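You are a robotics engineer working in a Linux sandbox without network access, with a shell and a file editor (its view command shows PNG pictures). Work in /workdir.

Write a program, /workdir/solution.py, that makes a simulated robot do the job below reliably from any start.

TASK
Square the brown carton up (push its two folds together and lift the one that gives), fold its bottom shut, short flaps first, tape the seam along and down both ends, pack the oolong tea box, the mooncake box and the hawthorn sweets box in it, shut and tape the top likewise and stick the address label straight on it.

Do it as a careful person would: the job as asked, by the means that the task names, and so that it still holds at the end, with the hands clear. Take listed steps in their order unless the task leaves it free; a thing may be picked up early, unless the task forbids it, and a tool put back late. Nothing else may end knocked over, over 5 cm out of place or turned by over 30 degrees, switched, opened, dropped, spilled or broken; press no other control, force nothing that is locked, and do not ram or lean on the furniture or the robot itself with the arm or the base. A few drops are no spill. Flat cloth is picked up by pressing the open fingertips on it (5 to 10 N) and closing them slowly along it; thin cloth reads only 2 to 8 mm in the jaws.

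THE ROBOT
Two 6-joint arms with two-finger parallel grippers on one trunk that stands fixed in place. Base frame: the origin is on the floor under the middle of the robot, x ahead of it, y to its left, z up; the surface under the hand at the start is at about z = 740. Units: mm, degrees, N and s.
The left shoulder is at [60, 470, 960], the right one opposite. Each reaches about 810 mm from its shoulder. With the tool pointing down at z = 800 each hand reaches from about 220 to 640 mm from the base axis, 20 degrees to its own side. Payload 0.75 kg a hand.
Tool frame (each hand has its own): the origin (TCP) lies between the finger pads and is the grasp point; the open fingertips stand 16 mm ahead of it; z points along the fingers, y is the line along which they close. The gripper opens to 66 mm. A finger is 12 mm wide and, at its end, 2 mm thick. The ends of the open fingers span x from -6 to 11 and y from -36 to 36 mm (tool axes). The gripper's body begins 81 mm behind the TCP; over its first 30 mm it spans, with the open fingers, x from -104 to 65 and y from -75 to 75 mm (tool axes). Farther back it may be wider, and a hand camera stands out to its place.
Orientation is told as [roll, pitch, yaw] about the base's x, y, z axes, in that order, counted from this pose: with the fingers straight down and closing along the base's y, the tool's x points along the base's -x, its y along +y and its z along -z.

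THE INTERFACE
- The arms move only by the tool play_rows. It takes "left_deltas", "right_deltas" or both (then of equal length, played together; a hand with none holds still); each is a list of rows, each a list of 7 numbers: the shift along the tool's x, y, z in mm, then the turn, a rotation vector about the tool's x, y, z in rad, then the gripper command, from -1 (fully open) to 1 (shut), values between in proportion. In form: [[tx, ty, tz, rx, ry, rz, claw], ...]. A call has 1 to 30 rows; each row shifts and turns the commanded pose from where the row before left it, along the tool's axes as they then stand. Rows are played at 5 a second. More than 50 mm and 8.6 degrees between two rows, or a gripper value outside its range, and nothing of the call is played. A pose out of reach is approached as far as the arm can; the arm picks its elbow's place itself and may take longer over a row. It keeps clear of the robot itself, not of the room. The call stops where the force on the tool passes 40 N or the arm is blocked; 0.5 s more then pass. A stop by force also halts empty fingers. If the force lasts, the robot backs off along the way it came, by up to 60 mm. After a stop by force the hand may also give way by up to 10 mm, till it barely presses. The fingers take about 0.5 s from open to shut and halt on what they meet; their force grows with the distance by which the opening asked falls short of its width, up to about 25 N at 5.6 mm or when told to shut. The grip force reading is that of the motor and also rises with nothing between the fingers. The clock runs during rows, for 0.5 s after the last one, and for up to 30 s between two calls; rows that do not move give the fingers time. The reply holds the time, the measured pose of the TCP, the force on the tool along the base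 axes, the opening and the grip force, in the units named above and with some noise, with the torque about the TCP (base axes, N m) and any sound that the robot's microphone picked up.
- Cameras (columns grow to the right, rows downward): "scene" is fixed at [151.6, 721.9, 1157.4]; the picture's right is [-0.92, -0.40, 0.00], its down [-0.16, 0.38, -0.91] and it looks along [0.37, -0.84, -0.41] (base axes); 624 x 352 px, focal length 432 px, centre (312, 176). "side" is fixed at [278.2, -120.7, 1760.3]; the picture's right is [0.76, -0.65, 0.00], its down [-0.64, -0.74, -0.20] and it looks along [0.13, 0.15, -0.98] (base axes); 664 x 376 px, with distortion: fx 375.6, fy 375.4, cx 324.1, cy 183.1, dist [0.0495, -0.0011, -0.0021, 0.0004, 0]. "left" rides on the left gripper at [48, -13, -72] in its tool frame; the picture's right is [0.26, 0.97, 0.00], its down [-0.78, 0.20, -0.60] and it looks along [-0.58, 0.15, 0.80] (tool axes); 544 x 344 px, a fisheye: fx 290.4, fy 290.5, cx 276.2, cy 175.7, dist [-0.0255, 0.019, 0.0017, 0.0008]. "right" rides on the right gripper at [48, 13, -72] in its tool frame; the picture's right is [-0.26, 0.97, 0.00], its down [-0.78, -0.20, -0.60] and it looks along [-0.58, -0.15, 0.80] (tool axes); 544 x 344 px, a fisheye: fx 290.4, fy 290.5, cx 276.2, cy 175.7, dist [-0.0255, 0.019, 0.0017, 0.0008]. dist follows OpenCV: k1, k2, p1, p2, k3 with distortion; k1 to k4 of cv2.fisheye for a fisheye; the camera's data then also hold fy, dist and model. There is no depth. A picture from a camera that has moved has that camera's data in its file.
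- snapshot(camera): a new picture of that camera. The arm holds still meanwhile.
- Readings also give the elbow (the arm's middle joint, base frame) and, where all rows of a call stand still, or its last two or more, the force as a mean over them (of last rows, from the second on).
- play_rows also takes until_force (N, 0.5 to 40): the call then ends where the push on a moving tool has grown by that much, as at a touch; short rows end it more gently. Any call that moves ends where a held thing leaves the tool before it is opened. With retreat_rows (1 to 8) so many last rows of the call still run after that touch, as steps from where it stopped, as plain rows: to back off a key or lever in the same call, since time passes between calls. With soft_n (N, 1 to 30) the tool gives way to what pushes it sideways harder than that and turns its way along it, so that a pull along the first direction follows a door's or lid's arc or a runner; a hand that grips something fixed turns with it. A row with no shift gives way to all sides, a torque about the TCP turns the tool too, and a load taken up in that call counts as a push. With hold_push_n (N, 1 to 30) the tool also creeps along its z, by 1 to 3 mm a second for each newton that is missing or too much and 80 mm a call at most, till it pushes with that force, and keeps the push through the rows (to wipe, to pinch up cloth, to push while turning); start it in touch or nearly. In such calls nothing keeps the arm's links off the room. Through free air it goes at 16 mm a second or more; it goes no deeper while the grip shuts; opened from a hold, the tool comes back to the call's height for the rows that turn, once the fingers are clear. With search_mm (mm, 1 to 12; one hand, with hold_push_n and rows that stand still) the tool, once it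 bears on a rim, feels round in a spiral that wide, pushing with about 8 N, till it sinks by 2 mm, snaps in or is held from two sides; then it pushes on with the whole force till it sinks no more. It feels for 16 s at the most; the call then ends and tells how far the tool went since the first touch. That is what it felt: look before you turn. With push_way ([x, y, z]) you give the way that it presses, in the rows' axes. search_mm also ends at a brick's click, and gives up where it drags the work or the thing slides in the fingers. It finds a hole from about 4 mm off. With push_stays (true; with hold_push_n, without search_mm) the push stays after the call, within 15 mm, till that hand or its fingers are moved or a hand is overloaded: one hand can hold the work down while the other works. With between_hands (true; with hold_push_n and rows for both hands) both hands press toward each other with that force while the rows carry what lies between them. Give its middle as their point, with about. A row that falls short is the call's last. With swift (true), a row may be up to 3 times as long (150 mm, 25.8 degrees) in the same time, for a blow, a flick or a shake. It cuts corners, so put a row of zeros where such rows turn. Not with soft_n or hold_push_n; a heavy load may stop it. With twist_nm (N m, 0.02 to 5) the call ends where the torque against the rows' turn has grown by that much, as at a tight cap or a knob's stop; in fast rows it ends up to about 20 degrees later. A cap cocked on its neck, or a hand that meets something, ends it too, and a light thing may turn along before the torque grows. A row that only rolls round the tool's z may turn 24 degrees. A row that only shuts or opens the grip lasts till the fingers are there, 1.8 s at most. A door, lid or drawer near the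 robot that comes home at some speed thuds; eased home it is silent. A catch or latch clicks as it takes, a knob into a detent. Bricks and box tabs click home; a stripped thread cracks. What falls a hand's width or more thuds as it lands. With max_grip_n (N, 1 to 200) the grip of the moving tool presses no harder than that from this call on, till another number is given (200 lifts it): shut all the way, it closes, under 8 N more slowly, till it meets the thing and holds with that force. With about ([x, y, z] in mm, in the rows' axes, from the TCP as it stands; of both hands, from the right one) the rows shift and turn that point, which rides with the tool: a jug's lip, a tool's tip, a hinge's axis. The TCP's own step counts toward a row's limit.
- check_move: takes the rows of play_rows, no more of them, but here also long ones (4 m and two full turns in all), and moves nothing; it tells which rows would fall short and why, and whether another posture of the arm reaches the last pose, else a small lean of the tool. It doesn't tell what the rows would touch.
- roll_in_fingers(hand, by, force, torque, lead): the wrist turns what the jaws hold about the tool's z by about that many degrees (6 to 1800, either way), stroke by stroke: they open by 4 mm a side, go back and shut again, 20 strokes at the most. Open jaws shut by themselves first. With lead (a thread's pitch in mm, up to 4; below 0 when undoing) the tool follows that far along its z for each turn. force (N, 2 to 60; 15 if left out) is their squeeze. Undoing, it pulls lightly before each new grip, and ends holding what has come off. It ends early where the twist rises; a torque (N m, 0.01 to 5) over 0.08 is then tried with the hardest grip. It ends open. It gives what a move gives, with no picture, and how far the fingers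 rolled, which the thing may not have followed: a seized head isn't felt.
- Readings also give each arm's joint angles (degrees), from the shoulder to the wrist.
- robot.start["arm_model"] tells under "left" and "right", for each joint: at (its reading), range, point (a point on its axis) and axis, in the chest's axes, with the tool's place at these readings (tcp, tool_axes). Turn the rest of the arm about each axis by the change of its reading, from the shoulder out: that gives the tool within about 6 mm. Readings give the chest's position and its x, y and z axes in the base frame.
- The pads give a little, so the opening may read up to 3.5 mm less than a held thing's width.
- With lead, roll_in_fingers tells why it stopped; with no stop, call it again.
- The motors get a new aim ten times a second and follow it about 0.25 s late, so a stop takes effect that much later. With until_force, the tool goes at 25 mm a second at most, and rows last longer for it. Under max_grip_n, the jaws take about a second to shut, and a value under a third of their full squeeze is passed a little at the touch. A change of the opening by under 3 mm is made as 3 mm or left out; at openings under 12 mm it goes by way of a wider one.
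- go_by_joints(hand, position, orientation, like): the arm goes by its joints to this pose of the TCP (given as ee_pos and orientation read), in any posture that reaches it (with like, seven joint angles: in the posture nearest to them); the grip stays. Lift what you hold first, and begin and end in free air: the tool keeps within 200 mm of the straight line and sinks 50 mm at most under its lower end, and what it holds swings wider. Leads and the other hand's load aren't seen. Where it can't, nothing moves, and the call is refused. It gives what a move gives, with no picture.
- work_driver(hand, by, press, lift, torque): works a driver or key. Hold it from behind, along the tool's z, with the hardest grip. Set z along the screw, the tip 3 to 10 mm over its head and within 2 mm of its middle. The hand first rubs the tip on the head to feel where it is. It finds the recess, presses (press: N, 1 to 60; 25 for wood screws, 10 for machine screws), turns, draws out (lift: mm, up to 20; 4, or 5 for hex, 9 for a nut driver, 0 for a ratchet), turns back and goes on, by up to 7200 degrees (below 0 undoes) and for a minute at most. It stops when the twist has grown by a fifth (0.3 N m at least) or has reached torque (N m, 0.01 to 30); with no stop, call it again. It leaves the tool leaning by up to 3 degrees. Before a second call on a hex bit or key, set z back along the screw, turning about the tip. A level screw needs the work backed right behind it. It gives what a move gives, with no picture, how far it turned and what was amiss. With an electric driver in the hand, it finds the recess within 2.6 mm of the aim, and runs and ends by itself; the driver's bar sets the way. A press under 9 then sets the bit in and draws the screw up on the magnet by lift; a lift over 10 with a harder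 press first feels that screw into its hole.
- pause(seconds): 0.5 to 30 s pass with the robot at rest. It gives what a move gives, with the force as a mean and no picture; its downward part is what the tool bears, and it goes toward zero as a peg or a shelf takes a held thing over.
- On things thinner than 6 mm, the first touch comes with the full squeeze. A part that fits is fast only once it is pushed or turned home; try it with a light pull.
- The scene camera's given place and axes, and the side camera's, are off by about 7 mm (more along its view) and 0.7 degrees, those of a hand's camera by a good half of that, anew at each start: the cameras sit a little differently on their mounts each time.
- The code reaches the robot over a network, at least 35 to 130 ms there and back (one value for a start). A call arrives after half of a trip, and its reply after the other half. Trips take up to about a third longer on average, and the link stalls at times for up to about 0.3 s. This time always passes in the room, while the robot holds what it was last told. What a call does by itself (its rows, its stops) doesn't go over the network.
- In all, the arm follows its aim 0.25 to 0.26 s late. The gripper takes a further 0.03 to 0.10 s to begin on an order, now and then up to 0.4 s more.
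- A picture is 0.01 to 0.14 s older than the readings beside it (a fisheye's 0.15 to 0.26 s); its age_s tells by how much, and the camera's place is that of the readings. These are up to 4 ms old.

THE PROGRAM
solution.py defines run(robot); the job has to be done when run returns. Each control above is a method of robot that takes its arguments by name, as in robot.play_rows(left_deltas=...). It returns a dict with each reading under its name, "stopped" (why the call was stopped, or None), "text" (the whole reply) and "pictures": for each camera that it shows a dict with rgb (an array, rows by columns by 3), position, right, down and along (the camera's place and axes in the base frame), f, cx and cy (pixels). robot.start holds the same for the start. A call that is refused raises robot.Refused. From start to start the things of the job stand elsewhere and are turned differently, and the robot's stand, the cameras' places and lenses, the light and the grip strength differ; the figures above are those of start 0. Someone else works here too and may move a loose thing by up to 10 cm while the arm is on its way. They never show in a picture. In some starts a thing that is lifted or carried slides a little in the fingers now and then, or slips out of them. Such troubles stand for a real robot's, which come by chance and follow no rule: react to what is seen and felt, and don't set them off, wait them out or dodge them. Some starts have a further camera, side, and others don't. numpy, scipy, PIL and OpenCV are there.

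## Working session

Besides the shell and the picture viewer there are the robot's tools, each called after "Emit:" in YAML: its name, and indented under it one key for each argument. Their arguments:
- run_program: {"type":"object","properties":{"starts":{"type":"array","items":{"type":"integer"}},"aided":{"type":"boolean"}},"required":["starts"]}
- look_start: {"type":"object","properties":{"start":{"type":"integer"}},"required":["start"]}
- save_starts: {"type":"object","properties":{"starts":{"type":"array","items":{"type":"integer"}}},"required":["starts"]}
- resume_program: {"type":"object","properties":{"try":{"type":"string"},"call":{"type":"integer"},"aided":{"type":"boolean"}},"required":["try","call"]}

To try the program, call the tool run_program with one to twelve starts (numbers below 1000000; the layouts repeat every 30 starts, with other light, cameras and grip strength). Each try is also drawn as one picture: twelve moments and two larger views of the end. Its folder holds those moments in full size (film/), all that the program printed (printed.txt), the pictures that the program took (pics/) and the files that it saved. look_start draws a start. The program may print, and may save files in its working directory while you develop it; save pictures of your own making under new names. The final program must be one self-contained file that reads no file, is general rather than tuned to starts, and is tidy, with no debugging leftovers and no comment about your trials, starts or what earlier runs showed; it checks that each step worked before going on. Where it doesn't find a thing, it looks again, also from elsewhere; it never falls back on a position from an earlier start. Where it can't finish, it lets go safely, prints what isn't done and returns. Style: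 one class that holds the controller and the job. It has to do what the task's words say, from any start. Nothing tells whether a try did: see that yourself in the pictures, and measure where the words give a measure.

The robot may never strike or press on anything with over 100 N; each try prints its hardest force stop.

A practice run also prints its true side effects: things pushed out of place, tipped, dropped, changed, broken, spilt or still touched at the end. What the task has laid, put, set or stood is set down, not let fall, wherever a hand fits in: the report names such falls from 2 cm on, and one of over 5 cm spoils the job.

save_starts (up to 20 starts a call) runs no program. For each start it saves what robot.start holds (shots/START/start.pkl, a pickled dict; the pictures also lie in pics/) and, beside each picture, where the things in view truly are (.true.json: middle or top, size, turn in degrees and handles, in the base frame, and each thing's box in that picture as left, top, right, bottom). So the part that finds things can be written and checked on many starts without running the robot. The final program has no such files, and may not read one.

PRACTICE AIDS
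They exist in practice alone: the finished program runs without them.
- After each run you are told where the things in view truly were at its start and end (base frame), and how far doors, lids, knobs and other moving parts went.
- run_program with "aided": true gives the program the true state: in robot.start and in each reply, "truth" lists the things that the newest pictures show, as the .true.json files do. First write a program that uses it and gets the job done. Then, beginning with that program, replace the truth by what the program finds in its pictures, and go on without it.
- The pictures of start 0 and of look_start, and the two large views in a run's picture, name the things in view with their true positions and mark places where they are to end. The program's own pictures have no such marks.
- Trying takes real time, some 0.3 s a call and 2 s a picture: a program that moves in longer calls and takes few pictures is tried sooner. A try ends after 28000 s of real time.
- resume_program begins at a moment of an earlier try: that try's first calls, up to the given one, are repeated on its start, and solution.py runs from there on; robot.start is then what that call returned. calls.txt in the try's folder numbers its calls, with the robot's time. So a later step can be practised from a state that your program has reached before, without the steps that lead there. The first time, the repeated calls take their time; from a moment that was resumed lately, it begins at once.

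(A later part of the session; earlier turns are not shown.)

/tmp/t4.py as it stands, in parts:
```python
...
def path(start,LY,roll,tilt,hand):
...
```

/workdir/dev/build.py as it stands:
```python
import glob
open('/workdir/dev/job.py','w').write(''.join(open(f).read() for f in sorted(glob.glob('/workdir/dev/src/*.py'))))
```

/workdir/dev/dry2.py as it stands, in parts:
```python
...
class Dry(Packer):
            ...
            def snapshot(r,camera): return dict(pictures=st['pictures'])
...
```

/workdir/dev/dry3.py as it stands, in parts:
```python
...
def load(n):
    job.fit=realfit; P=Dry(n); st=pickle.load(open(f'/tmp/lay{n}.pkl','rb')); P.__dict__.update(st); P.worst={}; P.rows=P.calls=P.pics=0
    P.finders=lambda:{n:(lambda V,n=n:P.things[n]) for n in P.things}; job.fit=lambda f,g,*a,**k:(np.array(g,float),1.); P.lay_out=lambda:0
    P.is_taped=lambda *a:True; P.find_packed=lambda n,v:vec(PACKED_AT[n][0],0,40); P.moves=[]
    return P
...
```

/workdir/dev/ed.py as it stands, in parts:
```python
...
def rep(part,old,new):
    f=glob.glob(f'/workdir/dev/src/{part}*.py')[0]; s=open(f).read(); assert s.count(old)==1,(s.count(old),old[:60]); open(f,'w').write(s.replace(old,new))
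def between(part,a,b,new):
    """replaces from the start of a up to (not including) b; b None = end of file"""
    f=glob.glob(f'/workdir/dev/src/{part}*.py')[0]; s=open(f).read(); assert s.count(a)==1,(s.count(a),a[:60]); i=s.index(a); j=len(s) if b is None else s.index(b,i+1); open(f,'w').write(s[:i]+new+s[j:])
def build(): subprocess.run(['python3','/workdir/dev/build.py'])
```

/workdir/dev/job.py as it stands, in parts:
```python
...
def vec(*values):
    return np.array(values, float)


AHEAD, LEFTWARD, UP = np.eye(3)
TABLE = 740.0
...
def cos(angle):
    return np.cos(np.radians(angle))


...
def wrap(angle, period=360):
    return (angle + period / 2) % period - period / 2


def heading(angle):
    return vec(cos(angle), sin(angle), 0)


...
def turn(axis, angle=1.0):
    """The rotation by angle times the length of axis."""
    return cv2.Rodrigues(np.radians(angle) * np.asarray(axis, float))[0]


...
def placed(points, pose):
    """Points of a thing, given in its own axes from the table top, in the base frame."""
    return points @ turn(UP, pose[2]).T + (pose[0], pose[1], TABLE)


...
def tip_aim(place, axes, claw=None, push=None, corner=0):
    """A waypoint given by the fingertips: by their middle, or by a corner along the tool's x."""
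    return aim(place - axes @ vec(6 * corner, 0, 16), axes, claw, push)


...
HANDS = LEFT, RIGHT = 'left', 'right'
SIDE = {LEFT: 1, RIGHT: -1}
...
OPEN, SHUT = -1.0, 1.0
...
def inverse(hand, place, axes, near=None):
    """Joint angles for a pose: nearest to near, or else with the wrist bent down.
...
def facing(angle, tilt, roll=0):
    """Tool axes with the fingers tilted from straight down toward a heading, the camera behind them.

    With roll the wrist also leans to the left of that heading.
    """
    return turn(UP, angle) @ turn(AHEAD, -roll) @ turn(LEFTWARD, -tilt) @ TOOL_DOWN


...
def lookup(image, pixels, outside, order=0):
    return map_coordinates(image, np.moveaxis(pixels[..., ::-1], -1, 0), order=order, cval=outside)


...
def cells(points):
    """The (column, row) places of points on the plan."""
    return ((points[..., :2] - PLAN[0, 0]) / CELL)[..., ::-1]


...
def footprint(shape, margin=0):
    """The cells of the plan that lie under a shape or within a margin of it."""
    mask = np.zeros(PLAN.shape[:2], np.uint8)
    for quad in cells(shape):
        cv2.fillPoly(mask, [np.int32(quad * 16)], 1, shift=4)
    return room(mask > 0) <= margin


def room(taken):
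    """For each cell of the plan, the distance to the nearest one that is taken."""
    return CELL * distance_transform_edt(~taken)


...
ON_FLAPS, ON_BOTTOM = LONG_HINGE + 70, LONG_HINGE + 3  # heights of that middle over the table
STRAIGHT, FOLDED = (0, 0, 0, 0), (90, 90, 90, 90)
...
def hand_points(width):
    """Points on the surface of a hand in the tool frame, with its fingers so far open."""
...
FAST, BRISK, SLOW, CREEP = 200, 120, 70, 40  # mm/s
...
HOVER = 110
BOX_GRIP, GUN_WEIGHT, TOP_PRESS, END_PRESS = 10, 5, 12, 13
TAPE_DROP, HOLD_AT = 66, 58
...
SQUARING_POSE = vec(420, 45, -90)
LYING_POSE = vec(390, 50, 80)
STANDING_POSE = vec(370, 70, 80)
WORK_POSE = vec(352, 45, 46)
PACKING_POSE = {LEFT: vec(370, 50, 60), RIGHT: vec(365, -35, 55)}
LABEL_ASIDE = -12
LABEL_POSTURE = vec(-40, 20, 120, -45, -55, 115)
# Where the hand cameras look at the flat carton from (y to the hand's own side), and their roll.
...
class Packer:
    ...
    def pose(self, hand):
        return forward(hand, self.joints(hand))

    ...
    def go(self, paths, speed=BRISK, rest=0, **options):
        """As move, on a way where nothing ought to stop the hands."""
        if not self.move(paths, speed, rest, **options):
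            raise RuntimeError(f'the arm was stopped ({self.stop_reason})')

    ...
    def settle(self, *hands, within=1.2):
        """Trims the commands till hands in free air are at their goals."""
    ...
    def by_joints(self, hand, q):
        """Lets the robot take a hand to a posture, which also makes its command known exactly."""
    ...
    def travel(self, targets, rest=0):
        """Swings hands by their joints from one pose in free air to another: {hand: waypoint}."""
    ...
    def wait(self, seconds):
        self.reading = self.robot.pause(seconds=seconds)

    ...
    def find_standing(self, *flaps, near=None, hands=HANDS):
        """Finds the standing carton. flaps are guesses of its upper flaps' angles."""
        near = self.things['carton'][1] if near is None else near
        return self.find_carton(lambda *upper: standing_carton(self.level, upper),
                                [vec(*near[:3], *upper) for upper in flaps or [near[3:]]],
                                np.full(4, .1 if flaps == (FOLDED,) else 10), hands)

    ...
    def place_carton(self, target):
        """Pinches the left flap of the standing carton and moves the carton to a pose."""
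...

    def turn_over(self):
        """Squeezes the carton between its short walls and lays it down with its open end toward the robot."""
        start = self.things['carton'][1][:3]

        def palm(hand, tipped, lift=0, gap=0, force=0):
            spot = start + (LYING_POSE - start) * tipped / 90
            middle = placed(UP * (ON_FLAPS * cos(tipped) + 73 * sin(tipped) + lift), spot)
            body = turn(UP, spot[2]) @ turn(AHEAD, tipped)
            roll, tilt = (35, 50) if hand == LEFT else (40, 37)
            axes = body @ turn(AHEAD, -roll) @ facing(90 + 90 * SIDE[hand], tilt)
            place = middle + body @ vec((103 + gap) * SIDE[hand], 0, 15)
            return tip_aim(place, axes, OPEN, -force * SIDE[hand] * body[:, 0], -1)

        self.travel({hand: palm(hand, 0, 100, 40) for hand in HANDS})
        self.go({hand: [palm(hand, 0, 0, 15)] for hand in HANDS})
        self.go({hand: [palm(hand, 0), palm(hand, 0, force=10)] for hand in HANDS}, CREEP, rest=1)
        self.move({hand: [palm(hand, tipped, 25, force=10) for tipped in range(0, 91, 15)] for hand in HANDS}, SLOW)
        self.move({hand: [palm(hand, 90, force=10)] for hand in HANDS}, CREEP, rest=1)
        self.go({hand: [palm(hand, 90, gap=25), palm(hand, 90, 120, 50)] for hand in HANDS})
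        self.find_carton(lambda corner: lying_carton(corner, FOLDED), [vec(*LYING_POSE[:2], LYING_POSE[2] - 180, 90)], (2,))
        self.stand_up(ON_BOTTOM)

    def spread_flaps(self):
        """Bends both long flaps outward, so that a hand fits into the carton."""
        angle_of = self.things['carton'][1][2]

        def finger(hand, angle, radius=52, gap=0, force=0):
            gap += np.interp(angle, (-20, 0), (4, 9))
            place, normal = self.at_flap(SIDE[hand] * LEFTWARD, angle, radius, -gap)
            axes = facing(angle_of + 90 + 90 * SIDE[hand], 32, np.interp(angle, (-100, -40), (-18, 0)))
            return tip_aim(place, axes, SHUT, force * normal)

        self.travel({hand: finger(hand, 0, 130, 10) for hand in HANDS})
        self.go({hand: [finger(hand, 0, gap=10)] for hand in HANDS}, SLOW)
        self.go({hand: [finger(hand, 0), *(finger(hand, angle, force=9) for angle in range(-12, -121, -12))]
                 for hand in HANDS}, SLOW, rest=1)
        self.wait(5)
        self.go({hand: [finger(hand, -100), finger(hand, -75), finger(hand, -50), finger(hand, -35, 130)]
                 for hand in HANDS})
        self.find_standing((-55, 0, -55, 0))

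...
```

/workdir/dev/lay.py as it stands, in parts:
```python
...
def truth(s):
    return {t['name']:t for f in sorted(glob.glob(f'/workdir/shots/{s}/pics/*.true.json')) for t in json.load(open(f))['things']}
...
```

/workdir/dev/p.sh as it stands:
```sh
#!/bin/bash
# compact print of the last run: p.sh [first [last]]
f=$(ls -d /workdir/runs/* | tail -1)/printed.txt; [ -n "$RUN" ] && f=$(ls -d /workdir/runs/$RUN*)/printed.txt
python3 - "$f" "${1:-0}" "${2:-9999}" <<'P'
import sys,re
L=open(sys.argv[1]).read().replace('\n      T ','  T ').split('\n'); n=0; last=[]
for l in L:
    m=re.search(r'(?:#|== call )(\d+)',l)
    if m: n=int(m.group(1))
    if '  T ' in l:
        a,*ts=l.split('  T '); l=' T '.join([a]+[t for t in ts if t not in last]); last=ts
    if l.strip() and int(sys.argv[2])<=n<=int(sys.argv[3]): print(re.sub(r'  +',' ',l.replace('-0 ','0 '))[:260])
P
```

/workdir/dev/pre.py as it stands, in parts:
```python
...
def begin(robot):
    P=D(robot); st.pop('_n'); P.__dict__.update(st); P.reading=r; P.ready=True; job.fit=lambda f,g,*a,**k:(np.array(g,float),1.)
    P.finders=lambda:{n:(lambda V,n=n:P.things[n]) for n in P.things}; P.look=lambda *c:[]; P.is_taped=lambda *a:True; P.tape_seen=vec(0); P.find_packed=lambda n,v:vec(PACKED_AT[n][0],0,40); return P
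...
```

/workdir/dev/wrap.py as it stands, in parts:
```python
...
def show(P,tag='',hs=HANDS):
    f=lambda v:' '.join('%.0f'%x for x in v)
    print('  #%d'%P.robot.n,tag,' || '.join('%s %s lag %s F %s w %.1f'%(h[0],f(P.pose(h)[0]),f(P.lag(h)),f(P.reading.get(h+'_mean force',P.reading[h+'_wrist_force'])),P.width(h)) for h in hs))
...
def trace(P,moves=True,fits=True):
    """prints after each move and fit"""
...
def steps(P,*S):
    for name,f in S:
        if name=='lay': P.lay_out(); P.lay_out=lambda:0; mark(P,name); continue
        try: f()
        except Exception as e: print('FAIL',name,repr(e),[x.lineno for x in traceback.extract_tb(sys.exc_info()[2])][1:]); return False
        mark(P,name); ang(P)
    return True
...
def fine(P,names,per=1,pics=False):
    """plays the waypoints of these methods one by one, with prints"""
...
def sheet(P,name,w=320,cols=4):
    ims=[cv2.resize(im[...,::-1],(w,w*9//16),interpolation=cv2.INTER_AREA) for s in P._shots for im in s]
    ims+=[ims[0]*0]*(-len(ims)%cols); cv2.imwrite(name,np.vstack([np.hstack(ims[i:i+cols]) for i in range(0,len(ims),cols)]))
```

```bash
cd /workdir; cat > /tmp/t7.py <<'E'
import sys; sys.path.insert(0,'/workdir/dev')
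from job import *
np.set_printoptions(precision=0,suppress=True,linewidth=170)
def grip(hand,start,FL,carried,rolled,lift,gap,sense,T0,T1,T2):
    spot=start+(FL-start)*carried
    height=np.interp(rolled,(0,180),(ON_FLAPS-25,ON_BOTTOM+25))+lift
    if hand==LEFT:
        tilt=np.interp(rolled+60*carried,(0,60,240),(T0,T1,T2)); axes=turn(UP,spot[2])@turn(LEFTWARD,sense*rolled)@facing(-90,tilt); gap+=6*abs(cos(tilt))
    else: axes=facing(90+spot[2]/8,52); gap+=4
    return tip_aim(placed(vec(0,SIDE[hand]*(73+gap),height),spot),axes)
def run(start,FL,sense,T,pr=False):
    res=[]
    for hand in HANDS[:1]:
        Q=[];low=99;over=-99
        for c,r,l,g in [(0,0,90,30),(0,0,45,25),(0,0,0,20),(0,0,0,0),(.25,0,15,0),(.5,0,30,0),(.75,0,45,0),(1,0,60,0)]+[(1,r,65,0) for r in range(15,181,15)]+[(1,180,30,0),(1,180,0,0),(1,180,0,20),(1,180,60,30),(1,180,130,40)]:
            w=grip(hand,start,FL,c,r,l,g,sense,*T); Q.append(inverse(hand,w['place'],w['axes'],Q[-1] if Q else vec(50,20,130,0,-40,0)))
            X=w['place']+hand_points(66 if hand==LEFT else 0)@w['axes'].T; low=min(low,(X[:,2]-TABLE).min(),np.maximum(X[:,0]-192,X[:,2]-TABLE-95).min())
        Q=np.array(Q); res.append((round(min(map(joint_margin,Q))),round(np.abs(Q[:,4]).min()),round(low),round(np.abs(np.diff(Q,axis=0)).max())))
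        if pr: print(Q)
    return res[0]
if __name__=='__main__':
  for sense in(1,-1):
   for T in ((55,75,128),(60,80,125),(55,65,135)):
    for FL in (vec(385,20,0),vec(385,20,12),vec(390,20,25)): print(sense,T,FL,[run(WORK_POSE+d,FL,sense,T) for d in((0,0,0),(15,15,5),(-15,-15,-5))])
  run(WORK_POSE,vec(385,20,10),int(sys.argv[1]),(55,75,128),pr=True)
E
python3 /tmp/t7.py 1
```

```text
1 (55, 75, 128) [385.  20.   0.] [(-80, 22, 4, 36), (-80, 25, 4, 38), (-80, 18, 4, 35)]
1 (55, 75, 128) [385.  20.  12.] [(-84, 22, 4, 41), (-84, 25, 4, 41), (-84, 18, 4, 41)]
1 (55, 75, 128) [390.  20.  25.] [(-91, 18, 4, 57), (-91, 18, 4, 57), (-91, 18, 4, 57)]
1 (60, 80, 125) [385.  20.   0.] [(-76, 28, -6, 32), (-76, 31, -6, 33), (-76, 25, -6, 30)]
1 (60, 80, 125) [385.  20.  12.] [(-77, 28, -6, 37), (-77, 31, -6, 37), (-77, 25, -6, 37)]
1 (60, 80, 125) [390.  20.  25.] [(-75, 19, -6, 45), (-75, 19, -6, 45), (-75, 19, -6, 45)]
1 (55, 65, 135) [385.  20.   0.] [(-92, 22, 4, 41), (-92, 25, 4, 41), (-92, 18, 4, 41)]
1 (55, 65, 135) [385.  20.  12.] [(-102, 20, 4, 51), (-102, 20, 4, 51), (-102, 18, 4, 51)]
1 (55, 65, 135) [390.  20.  25.] [(8, 11, 4, 83), (8, 11, 4, 83), (8, 11, 4, 83)]
-1 (55, 75, 128) [385.  20.   0.] [(22, 22, 4, 36), (22, 25, 4, 38), (22, 18, 4, 35)]
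-1 (55, 75, 128) [385.  20.  12.] [(25, 22, 4, 27), (25, 25, 4, 29), (25, 18, 4, 26)]
-1 (55, 75, 128) [390.  20.  25.] [(16, 18, 4, 45), (16, 18, 4, 45), (16, 18, 4, 45)]
-1 (60, 80, 125) [385.  20.   0.] [(21, 28, -6, 32), (21, 31, -6, 33), (21, 25, -6, 30)]
-1 (60, 80, 125) [385.  20.  12.] [(24, 28, -6, 24), (24, 31, -6, 25), (24, 25, -6, 23)]
-1 (60, 80, 125) [390.  20.  25.] [(12, 19, -6, 38), (12, 19, -6, 38), (12, 19, -6, 38)]
-1 (55, 65, 135) [385.  20.   0.] [(22, 22, 4, 37), (22, 25, 4, 39), (22, 18, 4, 35)]
-1 (55, 65, 135) [385.  20.  12.] [(26, 22, 4, 28), (26, 25, 4, 31), (26, 18, 4, 28)]
-1 (55, 65, 135) [390.  20.  25.] [(26, 14, 4, 43), (26, 14, 4, 43), (26, 14, 4, 43)]
[[  69.   -5.  140.   70.  -22.  -53.]
 [  68.    4.  142.   48.  -27.  -30.]
 [  68.   15.  142.   36.  -34.  -17.]
 [  66.   17.  138.   35.  -32.  -18.]
 [  57.   16.  140.    6.  -36.   -3.]
 [  48.   17.  139.  -20.  -41.    9.]
 [  39.   19.  134.  -42.  -49.   19.]
 [  32.   23.  127.  -59.  -57.   26.]
 [  30.   26.  125.  -61.  -64.   40.]
 [  30.   30.  125.  -58.  -70.   51.]
 [  30.   33.  125.  -53.  -75.   62.]
 [  32.   34.  127.  -47.  -78.   74.]
 [  34.   34.  130.  -40.  -79.   85.]
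 [  37.   32.  132.  -32.  -77.   98.]
 [  40.   29.  134.  -27.  -71.  112.]
 [  41.   24.  135.  -24.  -61.  127.]
 [  42.   20.  134.  -26.  -49.  144.]
 [  41.   16.  131.  -37.  -37.  167.]
 [  39.   15.  127.  -62.  -30.  203.]
 [  36.   16.  120.  -92.  -33.  242.]
 [  36.   21.  121.  -83.  -33.  231.]
 [  36.   26.  121.  -76.  -34.  222.]
 [  34.   25.  124.  -76.  -36.  220.]
 [  33.   14.  125.  -91.  -35.  237.]
 [  31.    3.  122. -109.  -39.  258.]]
```

```bash
cd /workdir; cat > /tmp/e.py <<'E'
import sys; sys.path.insert(0,'dev'); from ed import *
between('50','    def turn_over(self):','    def spread_flaps(self):','''    def turn_over(self):
        """Squeezes the carton between its long walls, lifts it and rolls it end over end.

        The left hand's two fingertips turn it, and the right hand's shut fingers are its pivot.
        """
        start = self.things['carton'][1][:3]

        def squeezing(hand, carried, rolled, lift=0, gap=0, force=0):
            spot = start + (ROLLING_POSE - start) * carried
            height = np.interp(rolled, (0, 60, 180), (ON_FLAPS - 12, ON_FLAPS - 12, ON_BOTTOM + 12)) + lift
            if hand == LEFT:
                tilt = np.interp(rolled + 60 * carried, (0, 60, 240), (52, 75, 128))
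                axes = turn(UP, spot[2]) @ turn(LEFTWARD, -rolled) @ facing(-90, tilt)
            else:
                tilt, axes = 52, facing(90 + spot[2] / 8, 52)
            place = placed(vec(0, SIDE[hand] * (73 + gap + 6 * abs(cos(tilt))), height), spot)
            return tip_aim(place, axes, OPEN if hand == LEFT else SHUT, -force * SIDE[hand] * heading(spot[2] + 90))

        def both(*stages):
            return {hand: [squeezing(hand, *stage) for stage in stages] for hand in HANDS}

        near = squeezing(LEFT, 0, 0, 60, 45)
        self.travel({RIGHT: squeezing(RIGHT, 0, 0, 90, 50)})
        self.by_joints(LEFT, inverse(LEFT, near['place'], near['axes'], ROLLING_POSTURE))
        self.go(both((0, 0, 0, 15)), rest=1)
        self.settle(*HANDS, within=2)
        self.go(both((0, 0), (0, 0, 0, 0, SQUEEZE)), CREEP, rest=1)
        self.go(both(*((carried, 0, lift, 0, SQUEEZE) for carried, lift in [(0, 15), (.5, 45), (1, 62)]),
                     *((1, rolled, np.interp(rolled, (60, 135, 180), (62, 65, 35)), 0, SQUEEZE)
                       for rolled in range(15, 181, 15))), SLOW)
        self.go(both((1, 180, 0, 0, SQUEEZE)), CREEP, rest=1)
        self.go(both((1, 180), (1, 180, 0, 20)), CREEP)
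        self.go(both((1, 180, 130, 50)))
        self.level = ON_BOTTOM
        self.find_standing(STRAIGHT, near=ROLLING_POSE)

''')
rep('00','LYING_POSE = vec(390, 50, 80)\n','')
rep('00','PACKING_POSE =','ROLLING_POSE = vec(385, 20, 12)\nPACKING_POSE =')
rep('00','LABEL_POSTURE =','ROLLING_POSTURE = vec(68, 5, 140, 45, -27, -30)\nLABEL_POSTURE =')
rep('00','BOX_GRIP, GUN_WEIGHT, TOP_PRESS, END_PRESS = 10, 5, 12, 13','BOX_GRIP, GUN_WEIGHT, TOP_PRESS, END_PRESS, SQUEEZE = 10, 5, 12, 13, 14')
build()
E
cat dev/ed.py; python3 /tmp/e.py
cat > solution.py <<'E'
import sys; sys.path.insert(0,'/workdir/dev')
from wrap import *
def run(robot):
    P=begin(robot); trace(P,False,True); fine(P,('turn_over',),3,('scene','side'))
    steps(P,('turn',P.turn_over),('place',lambda:P.place_carton(WORK_POSE)))
    sheet(P,'/workdir/v/s.png',cols=6,w=300)
    print('\n'*3000)
E
python3 dev/pre.py 232
```

```text
"""usage: from ed import rep; rep('50', old, new)"""
import glob,subprocess
def rep(part,old,new):
    f=glob.glob(f'/workdir/dev/src/{part}*.py')[0]; s=open(f).read(); assert s.count(old)==1,(s.count(old),old[:60]); open(f,'w').write(s.replace(old,new))
def between(part,a,b,new):
    """replaces from the start of a up to (not including) b; b None = end of file"""
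    f=glob.glob(f'/workdir/dev/src/{part}*.py')[0]; s=open(f).read(); assert s.count(a)==1,(s.count(a),a[:60]); i=s.index(a); j=len(s) if b is None else s.index(b,i+1); open(f,'w').write(s[:i]+new+s[j:])
def build(): subprocess.run(['python3','/workdir/dev/build.py'])
dry okTraceback (most recent call last):
  File "/tmp/e.py", line 39, in <module>
    rep('00','LYING_POSE = vec(390, 50, 80)\n','')
    ~~~^^^^^^^^^^^^^^^^^^^^^^^^^^^^^^^^^^^^^^^^^^^
  File "/workdir/dev/ed.py", line 4, in rep
    f=glob.glob(f'/workdir/dev/src/{part}*.py')[0]; s=open(f).read(); assert s.count(old)==1,(s.count(old),old[:60]); open(f,'w').write(s.replace(old,new))
                                                                             ^^^^^^^^^^^^^^^
AssertionError: (0, 'LYING_POSE = vec(390, 50, 80)\n')
```

```bash
cd /workdir; sed -i "s/rep('00'/rep('30'/" /tmp/e.py; python3 /tmp/e.py; grep -n "ROLLING\|SQUEEZE" dev/job.py | head; python3 dev/pre.py 232
```

```text
509:BOX_GRIP, GUN_WEIGHT, TOP_PRESS, END_PRESS, SQUEEZE = 10, 5, 12, 13, 14
517:ROLLING_POSE = vec(385, 20, 12)
520:ROLLING_POSTURE = vec(68, 5, 140, 45, -27, -30)
1278:            spot = start + (ROLLING_POSE - start) * carried
1293:        self.by_joints(LEFT, inverse(LEFT, near['place'], near['axes'], ROLLING_POSTURE))
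1296:        self.go(both((0, 0), (0, 0, 0, 0, SQUEEZE)), CREEP, rest=1)
1297:        self.go(both(*((carried, 0, lift, 0, SQUEEZE) for carried, lift in [(0, 15), (.5, 45), (1, 62)]),
1298:                     *((1, rolled, np.interp(rolled, (60, 135, 180), (62, 65, 35)), 0, SQUEEZE)
1300:        self.go(both((1, 180, 0, 0, SQUEEZE)), CREEP, rest=1)
1304:        self.find_standing(STRAIGHT, near=ROLLING_POSE)
dry ok
```

Emit:
resume_program:
  try: "066_start7"
  call: 232
  aided: true

```text
start 7: the program ran to its end; ended at 418 s after 45 calls; force stops 1, the hardest at 44 N; side effects: parcel left top is still touched; picture: runs/073_start7/film.png
truly, at the start (base frame, mm): brown carton middle [420.0, 109.0, 742.0], turned -88.0 degrees; oolong tea box middle [336.0, -268.0, 760.0], turned 60.0 degrees; brown carton inside top [375.0, 107.0, 813.0], turned -88.0 degrees; mooncake box middle [459.0, -354.0, 758.0], turned 76.0 degrees; hawthorn sweets box middle [320.0, -436.0, 756.0], turned -87.0 degrees; address label middle [651.0, -282.0, 815.0], turned -79.0 degrees; brown carton left bottom flap middle [336.0, 135.0, 748.0], turned to 0.0 degrees (shut 90.0, open 0.0); brown carton front bottom flap middle [334.0, 105.0, 742.0], turned to 0.0 degrees (shut 90.0, open 0.0); brown carton left wall middle [419.0, 139.0, 748.0], turned to 2.0 degrees (shut 90.0, open 0.0); brown carton back bottom flap middle [339.0, -35.0, 751.0], turned to 0.0 degrees (shut 90.0, open 0.0); brown carton back wall middle [426.0, -31.0, 751.0], turned to 178.0 degrees (shut 90.0, open 0.0); brown carton right bottom flap middle [345.0, -65.0, 744.0], turned to -0.0 degrees (shut 90.0, open 0.0); brown carton left top flap middle [501.0, 142.0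, 748.0], turned to 0.0 degrees (shut 90.0, open 0.0); brown carton front top flap middle [506.0, 112.0, 742.0], turned to 0.0 degrees (shut 90.0, open 0.0); brown carton right wall middle [427.0, -62.0, 744.0], turned to 2.0 degrees (shut 90.0, open 0.0); brown carton back top flap middle [512.0, -28.0, 751.0], turned to 0.0 degrees (shut 90.0, open 0.0)
truly, at the end (base frame, mm): brown carton middle [453.0, 84.0, 847.0], turned -171.0 degrees; oolong tea box middle [294.0, -269.0, 760.0], turned 119.0 degrees; brown carton inside top [401.0, 19.0, 853.0], turned -171.0 degrees; mooncake box middle [459.0, -354.0, 758.0], turned 76.0 degrees; hawthorn sweets box middle [320.0, -436.0, 756.0], turned -87.0 degrees; address label middle [651.0, -282.0, 815.0], turned -79.0 degrees; brown carton left top flap middle [535.0, 5.0, 940.0], turned to 3.3 degrees (shut 90.0, open 0.0); brown carton left wall middle [454.0, 14.0, 949.0], turned to 88.7 degrees (shut 90.0, open 0.0); brown carton front top flap middle [539.0, 75.0, 840.0], turned to -1.1 degrees (shut 90.0, open 0.0); brown carton left bottom flap middle [404.0, 20.0, 917.0], turned to 89.9 degrees (shut 90.0, open 0.0); brown carton front bottom flap middle [399.0, 55.0, 852.0], turned to 90.3 degrees (shut 90.0, open 0.0); brown carton back bottom flap middle [390.0, -17.0, 851.0], turned to 90.3 degrees (shut 90.0, open 0.0); brown carton back top flap middle [521.0, -68.0, 840.0], turned to 0.9 degrees (shut 90.0, open 0.0); brown carton back wall middle [436.0, -58.0, 848.0], turned to 91.3 degrees (shut 90.0, open 0.0); leaflet middle [777.0, 131.0, 873.0], turned -92.0 degrees; red tape gun middle [435.0, 357.0, 769.0], turned 11.0 degrees
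truly, parts that move: brown carton left bottom flap turns from 90 (shut) to 0 (open) degrees: 0 at the start, 0 to 90.8 on the way, 89.9 at the end; brown carton front bottom flap turns from 90 (shut) to 0 (open) degrees: 0 at the start, 0 to 90.4 on the way, 90.3 at the end; brown carton left wall turns from 90 (shut) to 0 (open) degrees: 2 at the start, 2 to 88.7 on the way, 88.7 at the end; brown carton back bottom flap turns from 90 (shut) to 0 (open) degrees: 0 at the start, 0 to 90.4 on the way, 90.3 at the end; brown carton back wall turns from 90 (shut) to 0 (open) degrees: 178 at the start, 91.3 to 178 on the way, 91.3 at the end; brown carton right bottom flap turns from 90 (shut) to 0 (open) degrees: -0 at the start, -0 to 91 on the way, 90 at the end; brown carton left top flap turns from 90 (shut) to 0 (open) degrees: 0 at the start, 0 to 3.4 on the way, 3.3 at the end; brown carton front top flap turns from 90 (shut) to 0 (open) degrees: 0 at the start, -1.1 to 1.5 on the way, -1.1 at the end
```

```bash
cd /workdir; dev/p.sh
```

```text
 #235 l 270 112 857 lag -1 0 -2 F -2 3 2 w 65.9 || r 418 -34 863 lag 3 -1 4 F 0 0 2 w 0.0 T 296 94 861 y-133 t90 kb=90 fb=90 lb=90 lw=88 rb=91
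 #238 l 270 113 858 lag 0 0 -1 F 1 -4 -1 w 65.9 || r 415 -34 859 lag -1 0 1 F 1 1 2 w 0.0
 #241 l 283 102 859 lag 1 -1 0 F -16 16 1 w 65.9 || r 402 -23 855 lag -3 1 -4 F 17 -11 2 w 0.0 T 297 96 862 y-133 t90 kb=90 fb=90 lb=90 lw=88 rb=90
 #244 l 363 106 916 lag -3 -2 1 F -7 17 3 w 65.9 || r 398 -65 910 lag -4 2 -11 F 8 -11 -4 w 0.0 T 368 96 877 y-168 t96 kb=90 fb=90 lb=90 lw=88 rb=90
 #247 l 362 106 915 lag -4 -2 4 F -7 15 5 w 65.9 || r 399 -67 912 lag -3 1 -9 F 7 -11 -3 w 0.0 T 377 92 891 y-169 t89 kb=90 fb=90 lb=90 lw=88 rb=90
 #250 l 368 109 901 lag -2 1 0 F -6 15 2 w 65.9 || r 397 -66 911 lag -5 2 0 F 2 -13 1 w 0.0 T 395 96 893 y-174 t90 kb=90 fb=90 lb=90 lw=88 rb=90
 #253 l 373 111 891 lag 2 2 -1 F -2 14 -3 w 65.9 || r 395 -66 892 lag -6 2 -5 F 3 -13 0 w 0.0 T 398 96 899 y18 t96 kb=90 fb=90 lb=90 lw=88 rb=90
 #256 l 373 109 854 lag 7 1 3 F 6 9 -1 w 65.9 || r 389 -59 849 lag -12 8 -2 F -1 -12 2 w 0.0 T 448 94 843 y-98 t89 kb=90 fb=90 lb=90 lw=88 rb=90
 #259 l 369 109 821 lag 2 1 5 F 0 13 4 w 65.9 || r 388 -61 815 lag -14 6 -1 F -2 -12 1 w 0.0 T 447 94 843 y-98 t89 kb=90 fb=90 lb=90 lw=88 rb=90
 #262 l 361 129 814 lag -1 2 -2 F 3 -3 -3 w 65.9 || r 401 -88 809 lag -5 -1 -7 F 3 2 -4 w 0.0 T 444 93 843 y-97 t89 kb=90 fb=90 lb=90 lw=88 rb=90
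 #265 l 353 161 945 lag -3 4 -1 F 0 0 -2 w 65.9 || r 410 -118 940 lag -2 -2 -6 F 0 -1 -3 w 0.0
 fit find_carton [404.6 20.4 -6.2 -2.7 -0. -8.4 -9.1] 0.20
 fit find_carton [485.1 10.8 -7.3 -23.3 14.5 -8. -0.3] 0.51
== call 274 t=412 turn
 !!#277 ['stopped in row 5 (left hand): the force on the tool passed its limit at 44 N (the readings are from after the stop); the commanded pose is now the measured one']
FAIL place RuntimeError('the arm was stopped (stopped in row 5 (left hand): the force on the tool passed its limit at 44 N (the readings are from after the stop); the commanded pose is now the measured one)') [5, 1211, 633]
```

View /workdir/v/s.png

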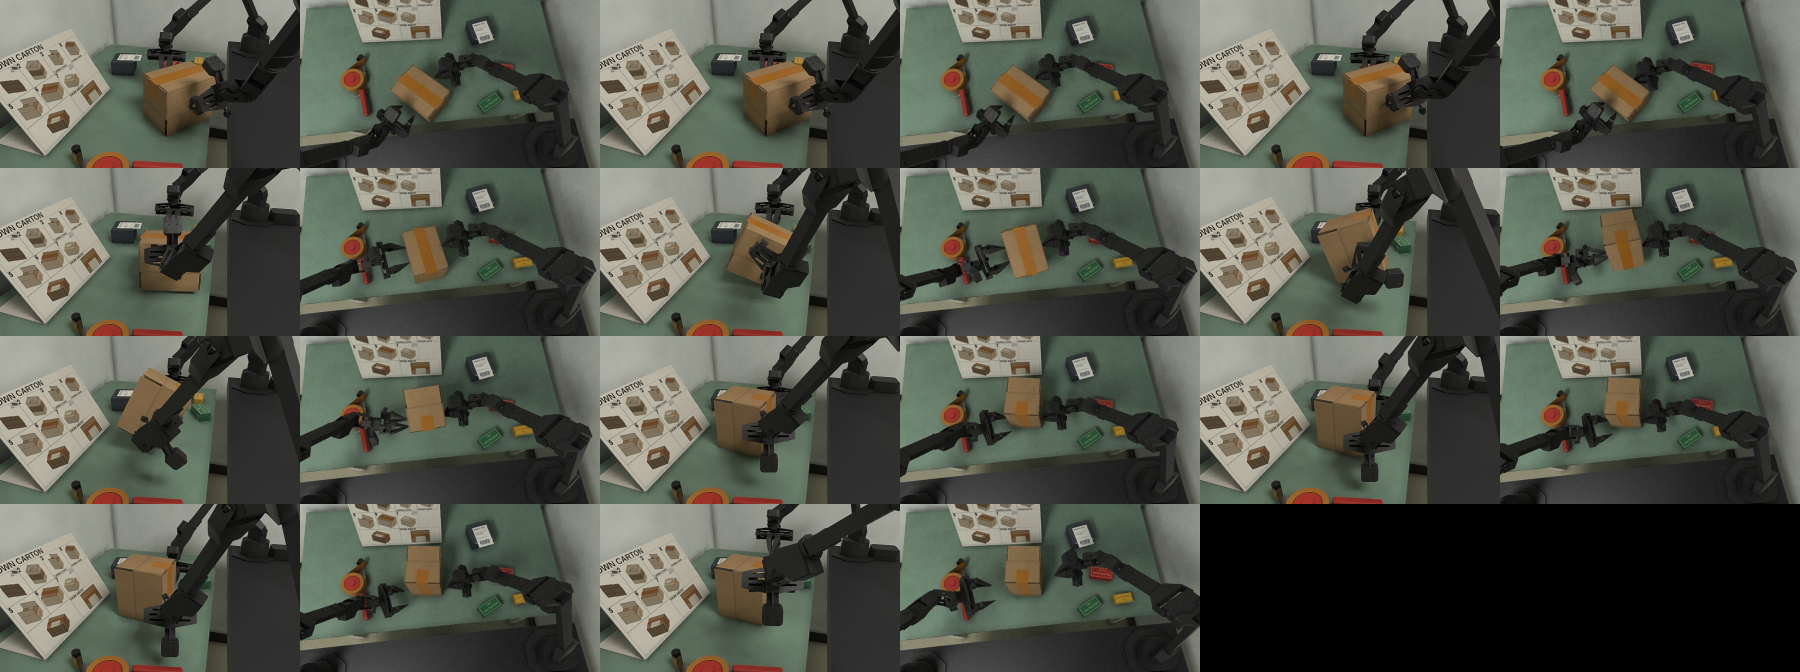

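```bash
cd /workdir; RUN=072 dev/p.sh; RUN=071 dev/p.sh | head -40; RUN=070 dev/p.sh | head -30
```

```text
long tilt 50 roll 0 claw 1.0 z 10 [348.3 45.2 47. ]
 #237 l 284 106 888 lag 1 0 -3 F -12 11 -3 w 0.0 || r 399 -21 884 lag -3 0 -7 F 11 -11 -4 w 0.0
 [861.0, 861.0, 861.0, 861.0] [868.0, 866.0, 868.0, 867.0]
 side [6.7 7.8 2. ]
short tilt 45 roll 0 claw 1.0 z -15 [343.6 50.4 45. ]
 #252 l 423 132 862 lag -4 -2 -6 F 9 10 -3 w 0.0 || r 263 -35 865 lag 3 -2 -3 F -10 -10 -2 w 0.0
 [861.0, 861.0, 861.0, 861.0] [861.0, 861.0, 861.0, 861.0]
 side [-2. -1. 0.]
short tilt 45 roll 0 claw 1.0 z 25 [335.3 60.2 47. ]
 #266 l 412 145 902 lag -4 -2 -6 F 9 11 -3 w 0.0 || r 258 -28 907 lag 3 -1 -1 F -9 -11 -3 w 0.0
 [861.0, 861.0, 861.0, 861.0] [861.0, 861.0, 861.0, 861.0]
 side [-0.2 -1. 1. ]
short tilt 45 roll 0 claw -1.0 z 25 [336. 59.1 49. ]
 #280 l 411 145 903 lag -3 -3 -5 F 8 10 -2 w 65.9 || r 261 -32 908 lag 3 -1 0 F -8 -10 -2 w 65.9
 [862.0, 862.0, 861.0, 862.0] [861.0, 861.0, 861.0, 861.0]
 side [-1. -1. 0.]
short tilt 45 roll 30 claw -1.0 z 15 [336.8 58. 50. ]
 #294 l 406 149 892 lag -4 -3 -5 F 8 10 -3 w 65.9 || r 260 -32 896 lag 2 -1 -2 F -8 -10 -3 w 65.9
 [861.0, 861.0, 861.0, 861.0] [861.0, 861.0, 861.0, 861.0]
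 side [-0.2 -0. 1. ]
long tilt 45 roll 0 claw 1.0 z 10 [348.3 45.2 47. ]
FAIL RuntimeError('the right hand does not reach [ 441. -50. 1006.]')
Traceback (most recent call last):
 File "solution.py", line 22, in run
 sheet(P,'/workdir/v/s.png',cols=4)
 ~~~~~^^^^^^^^^^^^^^^^^^^^^^^^^^^^^
 File "/workdir/dev/wrap.py", line 144, in sheet
 ims+=[ims[0]*0]*(-len(ims)%cols); cv2.imwrite(name,np.vstack([np.hstack(ims[i:i+cols]) for i in range(0,len(ims),cols)]))
 ~~~^^^
IndexError: list index out of range
tilt 0 roll 0 claw 1.0 n 45 [348.3 45.2 47. ]
 #237 l 326 86 927 lag -3 -4 0 F 1 -7 7 w 0.0
 hand 16 carton 16 turned 0
tilt 25 roll 0 claw 1.0 n 45 [352.3 46.2 47. ]
 #244 l 325 95 930 lag -3 -1 0 F 1 -6 7 w 0.0
 hand 17 carton 16 turned 0
tilt 0 roll 0 claw 0.09090909090909094 n 45 [355.1 50.2 48. ]
 #251 l 332 92 927 lag -3 -3 0 F 2 -7 6 w 29.4
 hand 16 carton 16 turned 0
tilt 0 roll 15 claw 1.0 n 45 [357.1 53.2 48. ]
 #258 l 336 95 927 lag -4 -6 0 F 1 -5 9 w 0.0
 hand 12 carton 11 turned 0
tilt 0 roll -15 claw -0.8181818181818181 n 20 [360.1 54.2 48. ]
 #265 l 351 76 934 lag -5 -4 0 F 1 -7 8 w 60.2
 hand 16 carton 16 turned 0
tilt 0 roll 0 claw 1.0 n 0 [363.1 57.2 48. ]
 #272 l 372 68 927 lag -5 -4 0 F 2 -7 7 w 0.0
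 hand 14 carton 13 turned 0
```

```bash
cd /workdir; cat > solution.py <<'E'
import sys; sys.path.insert(0,'/workdir/dev')
from wrap import *
def run(robot):
    P=begin(robot); trace(P,False,False); self=P; P._shots=[]
    def C():
        t=P.robot.truth['brown carton']; a=t['yaw']+180; return vec(*(vec(*t['centre'])-71.5*heading(a+90))[:2],wrap(a))
    def Z():
        P.robot.snapshot(camera='side'); return [int(P.robot.truth[k]['centre'][2]-861) for k in('brown carton','brown carton back wall','brown carton left wall','brown carton right wall')]
    def w(h,c,tl,tr,claw,z,lift=0,gap=0,F=0):
        tilt=tl if h==LEFT else tr
        ax=turn(UP,c[2])@facing(-90,tl) if h==LEFT else facing(90+c[2]/8,tr)
        return tip_aim(placed(vec(0,SIDE[h]*(73+gap+6*cos(tilt)),ON_FLAPS+z+lift),c),ax,claw if h==LEFT else SHUT,-F*SIDE[h]*heading(c[2]+90))
    B=lambda *a,**k:{h:[w(h,*a,**k)] for h in HANDS}
    try:
        c=P.things['carton'][1][:3]; cfg=(52,52,OPEN,-12); near=w(LEFT,c,*cfg,60,45)
        self.travel({RIGHT:w(RIGHT,c,*cfg,90,50)}); self.by_joints(LEFT, inverse(LEFT, near['place'], near['axes'], ROLLING_POSTURE))
        self.go(B(c,*cfg,0,15)); self.go(B(c,*cfg,F=8),CREEP,rest=1)
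        for k in (.33,.66,1): self.go(B(c+(ROLLING_POSE-c)*k,*cfg,F=8),SLOW)
        self.go(B(ROLLING_POSE,*cfg,0,15),SLOW)
        for cfg,F in (((52,52,OPEN,-12),14),((52,52,OPEN,-12),26),((80,52,OPEN,-12),14),((80,70,OPEN,-12),14),((80,70,OPEN,-12),7),((80,70,OPEN,30),14),((52,52,OPEN,30),14),((80,70,SHUT,-12),14)):
            Z(); c=C(); print(cfg,F,c)
            self.go(B(c,*cfg,0,15)); self.go(B(c,*cfg),CREEP); self.go(B(c,*cfg,F=F),CREEP,rest=1); a=Z(); z0=[P.pose(h)[0][2] for h in HANDS]
            self.go(B(c,*cfg,30,F=F),SLOW); b=Z(); z1=[P.pose(h)[0][2] for h in HANDS]; P.wait(2); d=Z(); show(P); print('    hands',np.subtract(z1,z0),a,b,d)
            self.go(B(c,*cfg,F=F),CREEP); self.go(B(c,*cfg,0,15),SLOW)
    except Exception as e: print('FAIL',repr(e))
    print('\n'*3000)
E
python3 dev/pre.py 232
```

```text
dry ok
```

Emit:
resume_program:
  try: "066_start7"
  call: 232
  aided: true

```text
start 7: the program ran to its end; ended at 462 s after 87 calls; force stops 1, the hardest at 40 N; side effects: none; picture: runs/074_start7/film.png
truly, at the start (base frame, mm): brown carton middle [420.0, 109.0, 742.0], turned -88.0 degrees; oolong tea box middle [336.0, -268.0, 760.0], turned 60.0 degrees; brown carton inside top [375.0, 107.0, 813.0], turned -88.0 degrees; mooncake box middle [459.0, -354.0, 758.0], turned 76.0 degrees; hawthorn sweets box middle [320.0, -436.0, 756.0], turned -87.0 degrees; address label middle [651.0, -282.0, 815.0], turned -79.0 degrees; brown carton left bottom flap middle [336.0, 135.0, 748.0], turned to 0.0 degrees (shut 90.0, open 0.0); brown carton front bottom flap middle [334.0, 105.0, 742.0], turned to 0.0 degrees (shut 90.0, open 0.0); brown carton left wall middle [419.0, 139.0, 748.0], turned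 to 2.0 degrees (shut 90.0, open 0.0); brown carton back bottom flap middle [339.0, -35.0, 751.0], turned to 0.0 degrees (shut 90.0, open 0.0); brown carton back wall middle [426.0, -31.0, 751.0], turned to 178.0 degrees (shut 90.0, open 0.0); brown carton right bottom flap middle [345.0, -65.0, 744.0], turned to -0.0 degrees (shut 90.0, open 0.0); brown carton left top flap middle [501.0, 142.0, 748.0], turned to 0.0 degrees (shut 90.0, open 0.0); brown carton front top flap middle [506.0, 112.0, 742.0], turned to 0.0 degrees (shut 90.0, open 0.0); brown carton right wall middle [427.0, -62.0, 744.0], turned to 2.0 degrees (shut 90.0, open 0.0); brown carton back top flap middle [512.0, -28.0, 751.0], turned to 0.0 degrees (shut 90.0, open 0.0)
truly, at the end (base frame, mm): brown carton middle [363.0, 120.0, 861.0], turned -172.0 degrees; oolong tea box middle [294.0, -269.0, 760.0], turned 119.0 degrees; brown carton inside top [373.0, 49.0, 906.0], turned -172.0 degrees; mooncake box middle [459.0, -354.0, 758.0], turned 76.0 degrees; hawthorn sweets box middle [320.0, -436.0, 756.0], turned -87.0 degrees; address label middle [651.0, -282.0, 815.0], turned -79.0 degrees; brown carton back wall middle [380.0, -22.0, 861.0], turned to 91.5 degrees (shut 90.0, open 0.0); brown carton front bottom flap middle [368.0, 85.0, 912.0], turned to 90.2 degrees (shut 90.0, open 0.0); brown carton back bottom flap middle [375.0, 13.0, 912.0], turned to 90.2 degrees (shut 90.0, open 0.0); brown carton back top flap middle [380.0, -21.0, 775.0], turned to 1.4 degrees (shut 90.0, open 0.0); brown carton left bottom flap middle [437.0, 59.0, 908.0], turned to 89.9 degrees (shut 90.0, open 0.0); brown carton right bottom flap middle [306.0, 39.0, 908.0], turned to 89.9 degrees (shut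 90.0, open 0.0); brown carton front top flap middle [363.0, 120.0, 775.0], turned to 0.0 degrees (shut 90.0, open 0.0); brown carton left wall middle [472.0, 63.0, 861.0], turned to 88.5 degrees (shut 90.0, open 0.0); brown carton right wall middle [271.0, 35.0, 861.0], turned to 88.5 degrees (shut 90.0, open 0.0); brown carton left top flap middle [472.0, 63.0, 779.0], turned to -0.0 degrees (shut 90.0, open 0.0)
truly, parts that move: brown carton left bottom flap turns from 90 (shut) to 0 (open) degrees: 0 at the start, 0 to 90.8 on the way, 89.9 at the end; brown carton front bottom flap turns from 90 (shut) to 0 (open) degrees: 0 at the start, 0 to 90.4 on the way, 90.2 at the end; brown carton left wall turns from 90 (shut) to 0 (open) degrees: 2 at the start, 2 to 88.6 on the way, 88.5 at the end; brown carton back bottom flap turns from 90 (shut) to 0 (open) degrees: 0 at the start, 0 to 90.4 on the way, 90.2 at the end; brown carton back wall turns from 90 (shut) to 0 (open) degrees: 178 at the start, 91.4 to 178 on the way, 91.5 at the end; brown carton right bottom flap turns from 90 (shut) to 0 (open) degrees: -0 at the start, -0 to 91 on the way, 89.9 at the end; brown carton left top flap turns from 90 (shut) to 0 (open) degrees: 0 at the start, 0 to 0 on the way, -0 at the end; brown carton front top flap turns from 90 (shut) to 0 (open) degrees: 0 at the start, -0.2 to 1.5 on the way, 0 at the end
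```

```bash
cd /workdir; dev/p.sh
```

```text
(52, 52, -1.0, -12) 14 [395.9 25.1 12. ]
 #249 l 375 112 886 lag -2 -1 -2 F -4 16 -3 w 65.9 || r 408 -59 886 lag -4 3 -3 F 3 -16 -3 w 0.0
 hands [27.5 21.5] [0, 0, 0, 0] [0, 0, 0, 0] [1, 0, 1, 1]
(52, 52, -1.0, -12) 26 [395.9 29.1 12. ]
 #260 l 377 113 887 lag -1 -4 -2 F -6 28 -2 w 65.9 || r 410 -58 883 lag -2 1 -6 F 6 -29 -4 w 0.0
 hands [27.3 22.1] [0, 0, 0, 0] [2, 0, 1, 1] [3, 0, 2, 2]
(80, 52, -1.0, -12) 14 [394.6 33.8 11. ]
 #271 l 374 122 879 lag -4 0 -3 F 0 14 -4 w 65.9 || r 406 -51 883 lag -3 3 -6 F 3 -16 -4 w 0.0
 hands [27.8 18.6] [0, 0, 0, 0] [28, 18, 23, 23] [28, 20, 24, 24]
(80, 70, -1.0, -12) 14 [388.4 36.6 10. ]
 #282 l 370 125 876 lag -2 0 -6 F 1 13 -5 w 65.9 || r 399 -51 880 lag -3 2 -4 F 6 -12 -4 w 0.0
 hands [24.7 25.8] [0, 0, 0, 0] [26, 21, 23, 24] [26, 21, 23, 24]
(80, 70, -1.0, -12) 7 [381.2 39.4 9. ]
 #293 l 364 128 877 lag -3 0 -5 F 1 5 -4 w 65.9 || r 391 -48 880 lag -3 1 -5 F 5 -4 -4 w 0.0
 hands [26.3 25.2] [0, 0, 0, 0] [27, 18, 23, 22] [27, 16, 22, 21]
(80, 70, -1.0, 30) 14 [379.2 42.4 9. ]
 #304 l 362 130 921 lag -3 -1 -3 F 1 15 -3 w 65.9 || r 391 -45 920 lag 0 1 -6 F 2 -17 -4 w 0.0
 hands [28.4 21.8] [0, 0, 0, 0] [29, 19, 24, 24] [29, 20, 24, 24]
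(52, 52, -1.0, 30) 14 [377.2 45.4 9. ]
 #315 l 357 123 934 lag -6 -11 3 F 0 0 -3 w 65.9 || r 371 -27 933 lag -19 16 2 F 0 0 -3 w 0.0
 hands [32.3 28.7] [0, 0, 0, 0] [0, 0, 0, 0] [0, 0, 0, 0]
(80, 70, 1.0, -12) 14 [371. 61.2 8. ]
 !!#319 ['stopped in row 4 (left hand): the force on the tool passed its limit at 40 N (the readings are from after the stop); the commanded pose is now the measured one']
FAIL RuntimeError('the arm was stopped (stopped in row 4 (left hand): the force on the tool passed its limit at 40 N (the readings are from after the stop); the commanded pose is now the measured one)')
```

```bash
cd /workdir; sed -n 1,40p dev/dry3.py; ls /tmp/lay*.pkl | wc -l; cat > /tmp/t7.py <<'E'
import sys,pickle; sys.path.insert(0,'/workdir/dev')
from job import *
np.set_printoptions(precision=0,suppress=True,linewidth=170)
def sq(hand,start,FL,carried,rolled,lift=0,gap=0):
    spot=start+(FL-start)*carried
    height=np.interp(carried,(0,1),(110,88))+lift
    if hand==LEFT:
        tilt=np.interp(rolled+60*carried,(0,60,240),(52,76,109)); axes=turn(UP,spot[2])@turn(LEFTWARD,-rolled)@facing(-90,tilt)
    else: tilt,axes=52,facing(90+spot[2]/8,52)
    return tip_aim(placed(vec(0,SIDE[hand]*(73+gap+6*abs(cos(tilt))),height),spot),axes)
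ST=[(0,0,60,45),(0,0,0,15),(0,0),(.25,0),(.5,0),(.75,0),(1,0),(1,0,35)]+[(1,r,68) for r in range(0,181,15)]+[(1,180,30),(1,180),(1,180,0,20),(1,180,65,35),(1,180,130,50)]
def run(start,FL,pr=False):
    res=[];XS=[]
    for hand in HANDS:
        Q=[];low=99
        for s in ST:
            w=sq(hand,start,FL,*s); Q.append(inverse(hand,w['place'],w['axes'],Q[-1] if Q else ROLLING_POSTURE if hand==LEFT else None))
            X=w['place']+hand_points(66 if hand==LEFT else 0)@w['axes'].T; XS.append(X); low=min(low,(X[:,2]-TABLE).min(),np.maximum(X[:,0]-192,X[:,2]-TABLE-95).min())
        Q=np.array(Q); res.append((round(min(map(joint_margin,Q))),round(np.abs(Q[:,4]).min()),round(low),round(np.abs(np.diff(Q,axis=0)).max())))
        if pr: print(Q)
    return res,np.concatenate(XS)
L=[pickle.load(open('/tmp/lay%d.pkl'%i,'rb')) for i in range(30)]
print(type(L[0]), L[0].keys() if isinstance(L[0],dict) else '')
for FL in (vec(385,20,12),vec(385,0,20),vec(395,0,25),vec(395,0,32),vec(400,-10,35)):
    r,X=run(WORK_POSE,FL); cl=[]
    for l in L:
        th=l['things']; c=[]
        for n in ('gun','feeder'):
            sh,p=th[n]; d=lookup(room(footprint(placed(sh,p))),cells(X),999); c.append(np.maximum(d,X[:,2]-TABLE-sh[...,2].max()).min())
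        cl.append(c)
    print(FL,r,np.sort(cl,0)[:3].T.ravel(),[run(WORK_POSE+d,FL)[0][0] for d in((12,12,4),(-12,12,4))])
E
python3 /tmp/t7.py
```

```text
"""dry run of the later steps"""
import sys; sys.path.insert(0,'/workdir/dev')
from dry2 import *
def load(n):
    job.fit=realfit; P=Dry(n); st=pickle.load(open(f'/tmp/lay{n}.pkl','rb')); P.__dict__.update(st); P.worst={}; P.rows=P.calls=P.pics=0
    P.finders=lambda:{n:(lambda V,n=n:P.things[n]) for n in P.things}; job.fit=lambda f,g,*a,**k:(np.array(g,float),1.); P.lay_out=lambda:0
    P.is_taped=lambda *a:True; P.find_packed=lambda n,v:vec(PACKED_AT[n][0],0,40); P.moves=[]
    return P
def later(P):
    return [('square',P.square),('stand',lambda:P.stand_up(ON_FLAPS)),('seal',P.seal),('turn',P.turn_over),('place',lambda:P.place_carton(WORK_POSE)),('spread',P.spread_flaps)]+[(n[:4],lambda n=n:P.pack_box(n)) for n in PACKED_AT]+[('seal',P.seal),('label',P.label)]
if __name__=='__main__':
  for n in map(int,sys.argv[1:]):
    P=load(n)
    for name,f in later(P):
        try: f()
        except RuntimeError as e: print('FAIL',n,name,e,[x.lineno for x in traceback.extract_tb(sys.exc_info()[2])][1:-2]); break
        if len(sys.argv)==2 or any(v[0]<{'arms':20,'joint':3,'q6':7,'room':8}[k] for k,v in P.worst.items()): report(P,'%d %s'%(n,name))
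        P.worst={}
30
<class 'dict'> dict_keys(['rows', 'calls', 'pics', 'worst', 'n', 'ready', 'track', 'reading', 'fixed_cameras', 'table_tone', 'mount_error', 'joint_error', 'goal', 'command', 'slack', 'trim', 'contact', 'adrift', 'table_top', 'furniture', 'gun_home', 'things', 'level', 'gun_grip', 'step', 'paths', 'moves'])
[385.  20.  12.] [(11, 21, 16, 35), (33, 42, 83, 12)] [ 0.  0.  4. 21. 29. 38.] [(11, 24, 16, 37), (11, 28, 11, 38)]
[385.   0.  20.] [(5, 21, 16, 29), (33, 44, 83, 11)] [12. 16. 24. 14. 22. 29.] [(5, 24, 16, 30), (5, 28, 6, 31)]
[395.   0.  25.] [(2, 21, 13, 29), (33, 44, 83, 10)] [20. 23. 28. 14. 22. 22.] [(2, 24, 13, 28), (2, 28, 6, 28)]
[395.   0.  32.] [(-3, 21, 5, 29), (32, 44, 83, 10)] [34. 40. 43. 14. 22. 22.] [(-3, 24, 5, 28), (-3, 28, 5, 27)]
[400. -10.  35.] [(-5, 21, 5, 29), (32, 44, 83, 10)] [51. 57. 61. 14. 22. 22.] [(-5, 24, 5, 28), (-5, 28, 5, 27)]
```

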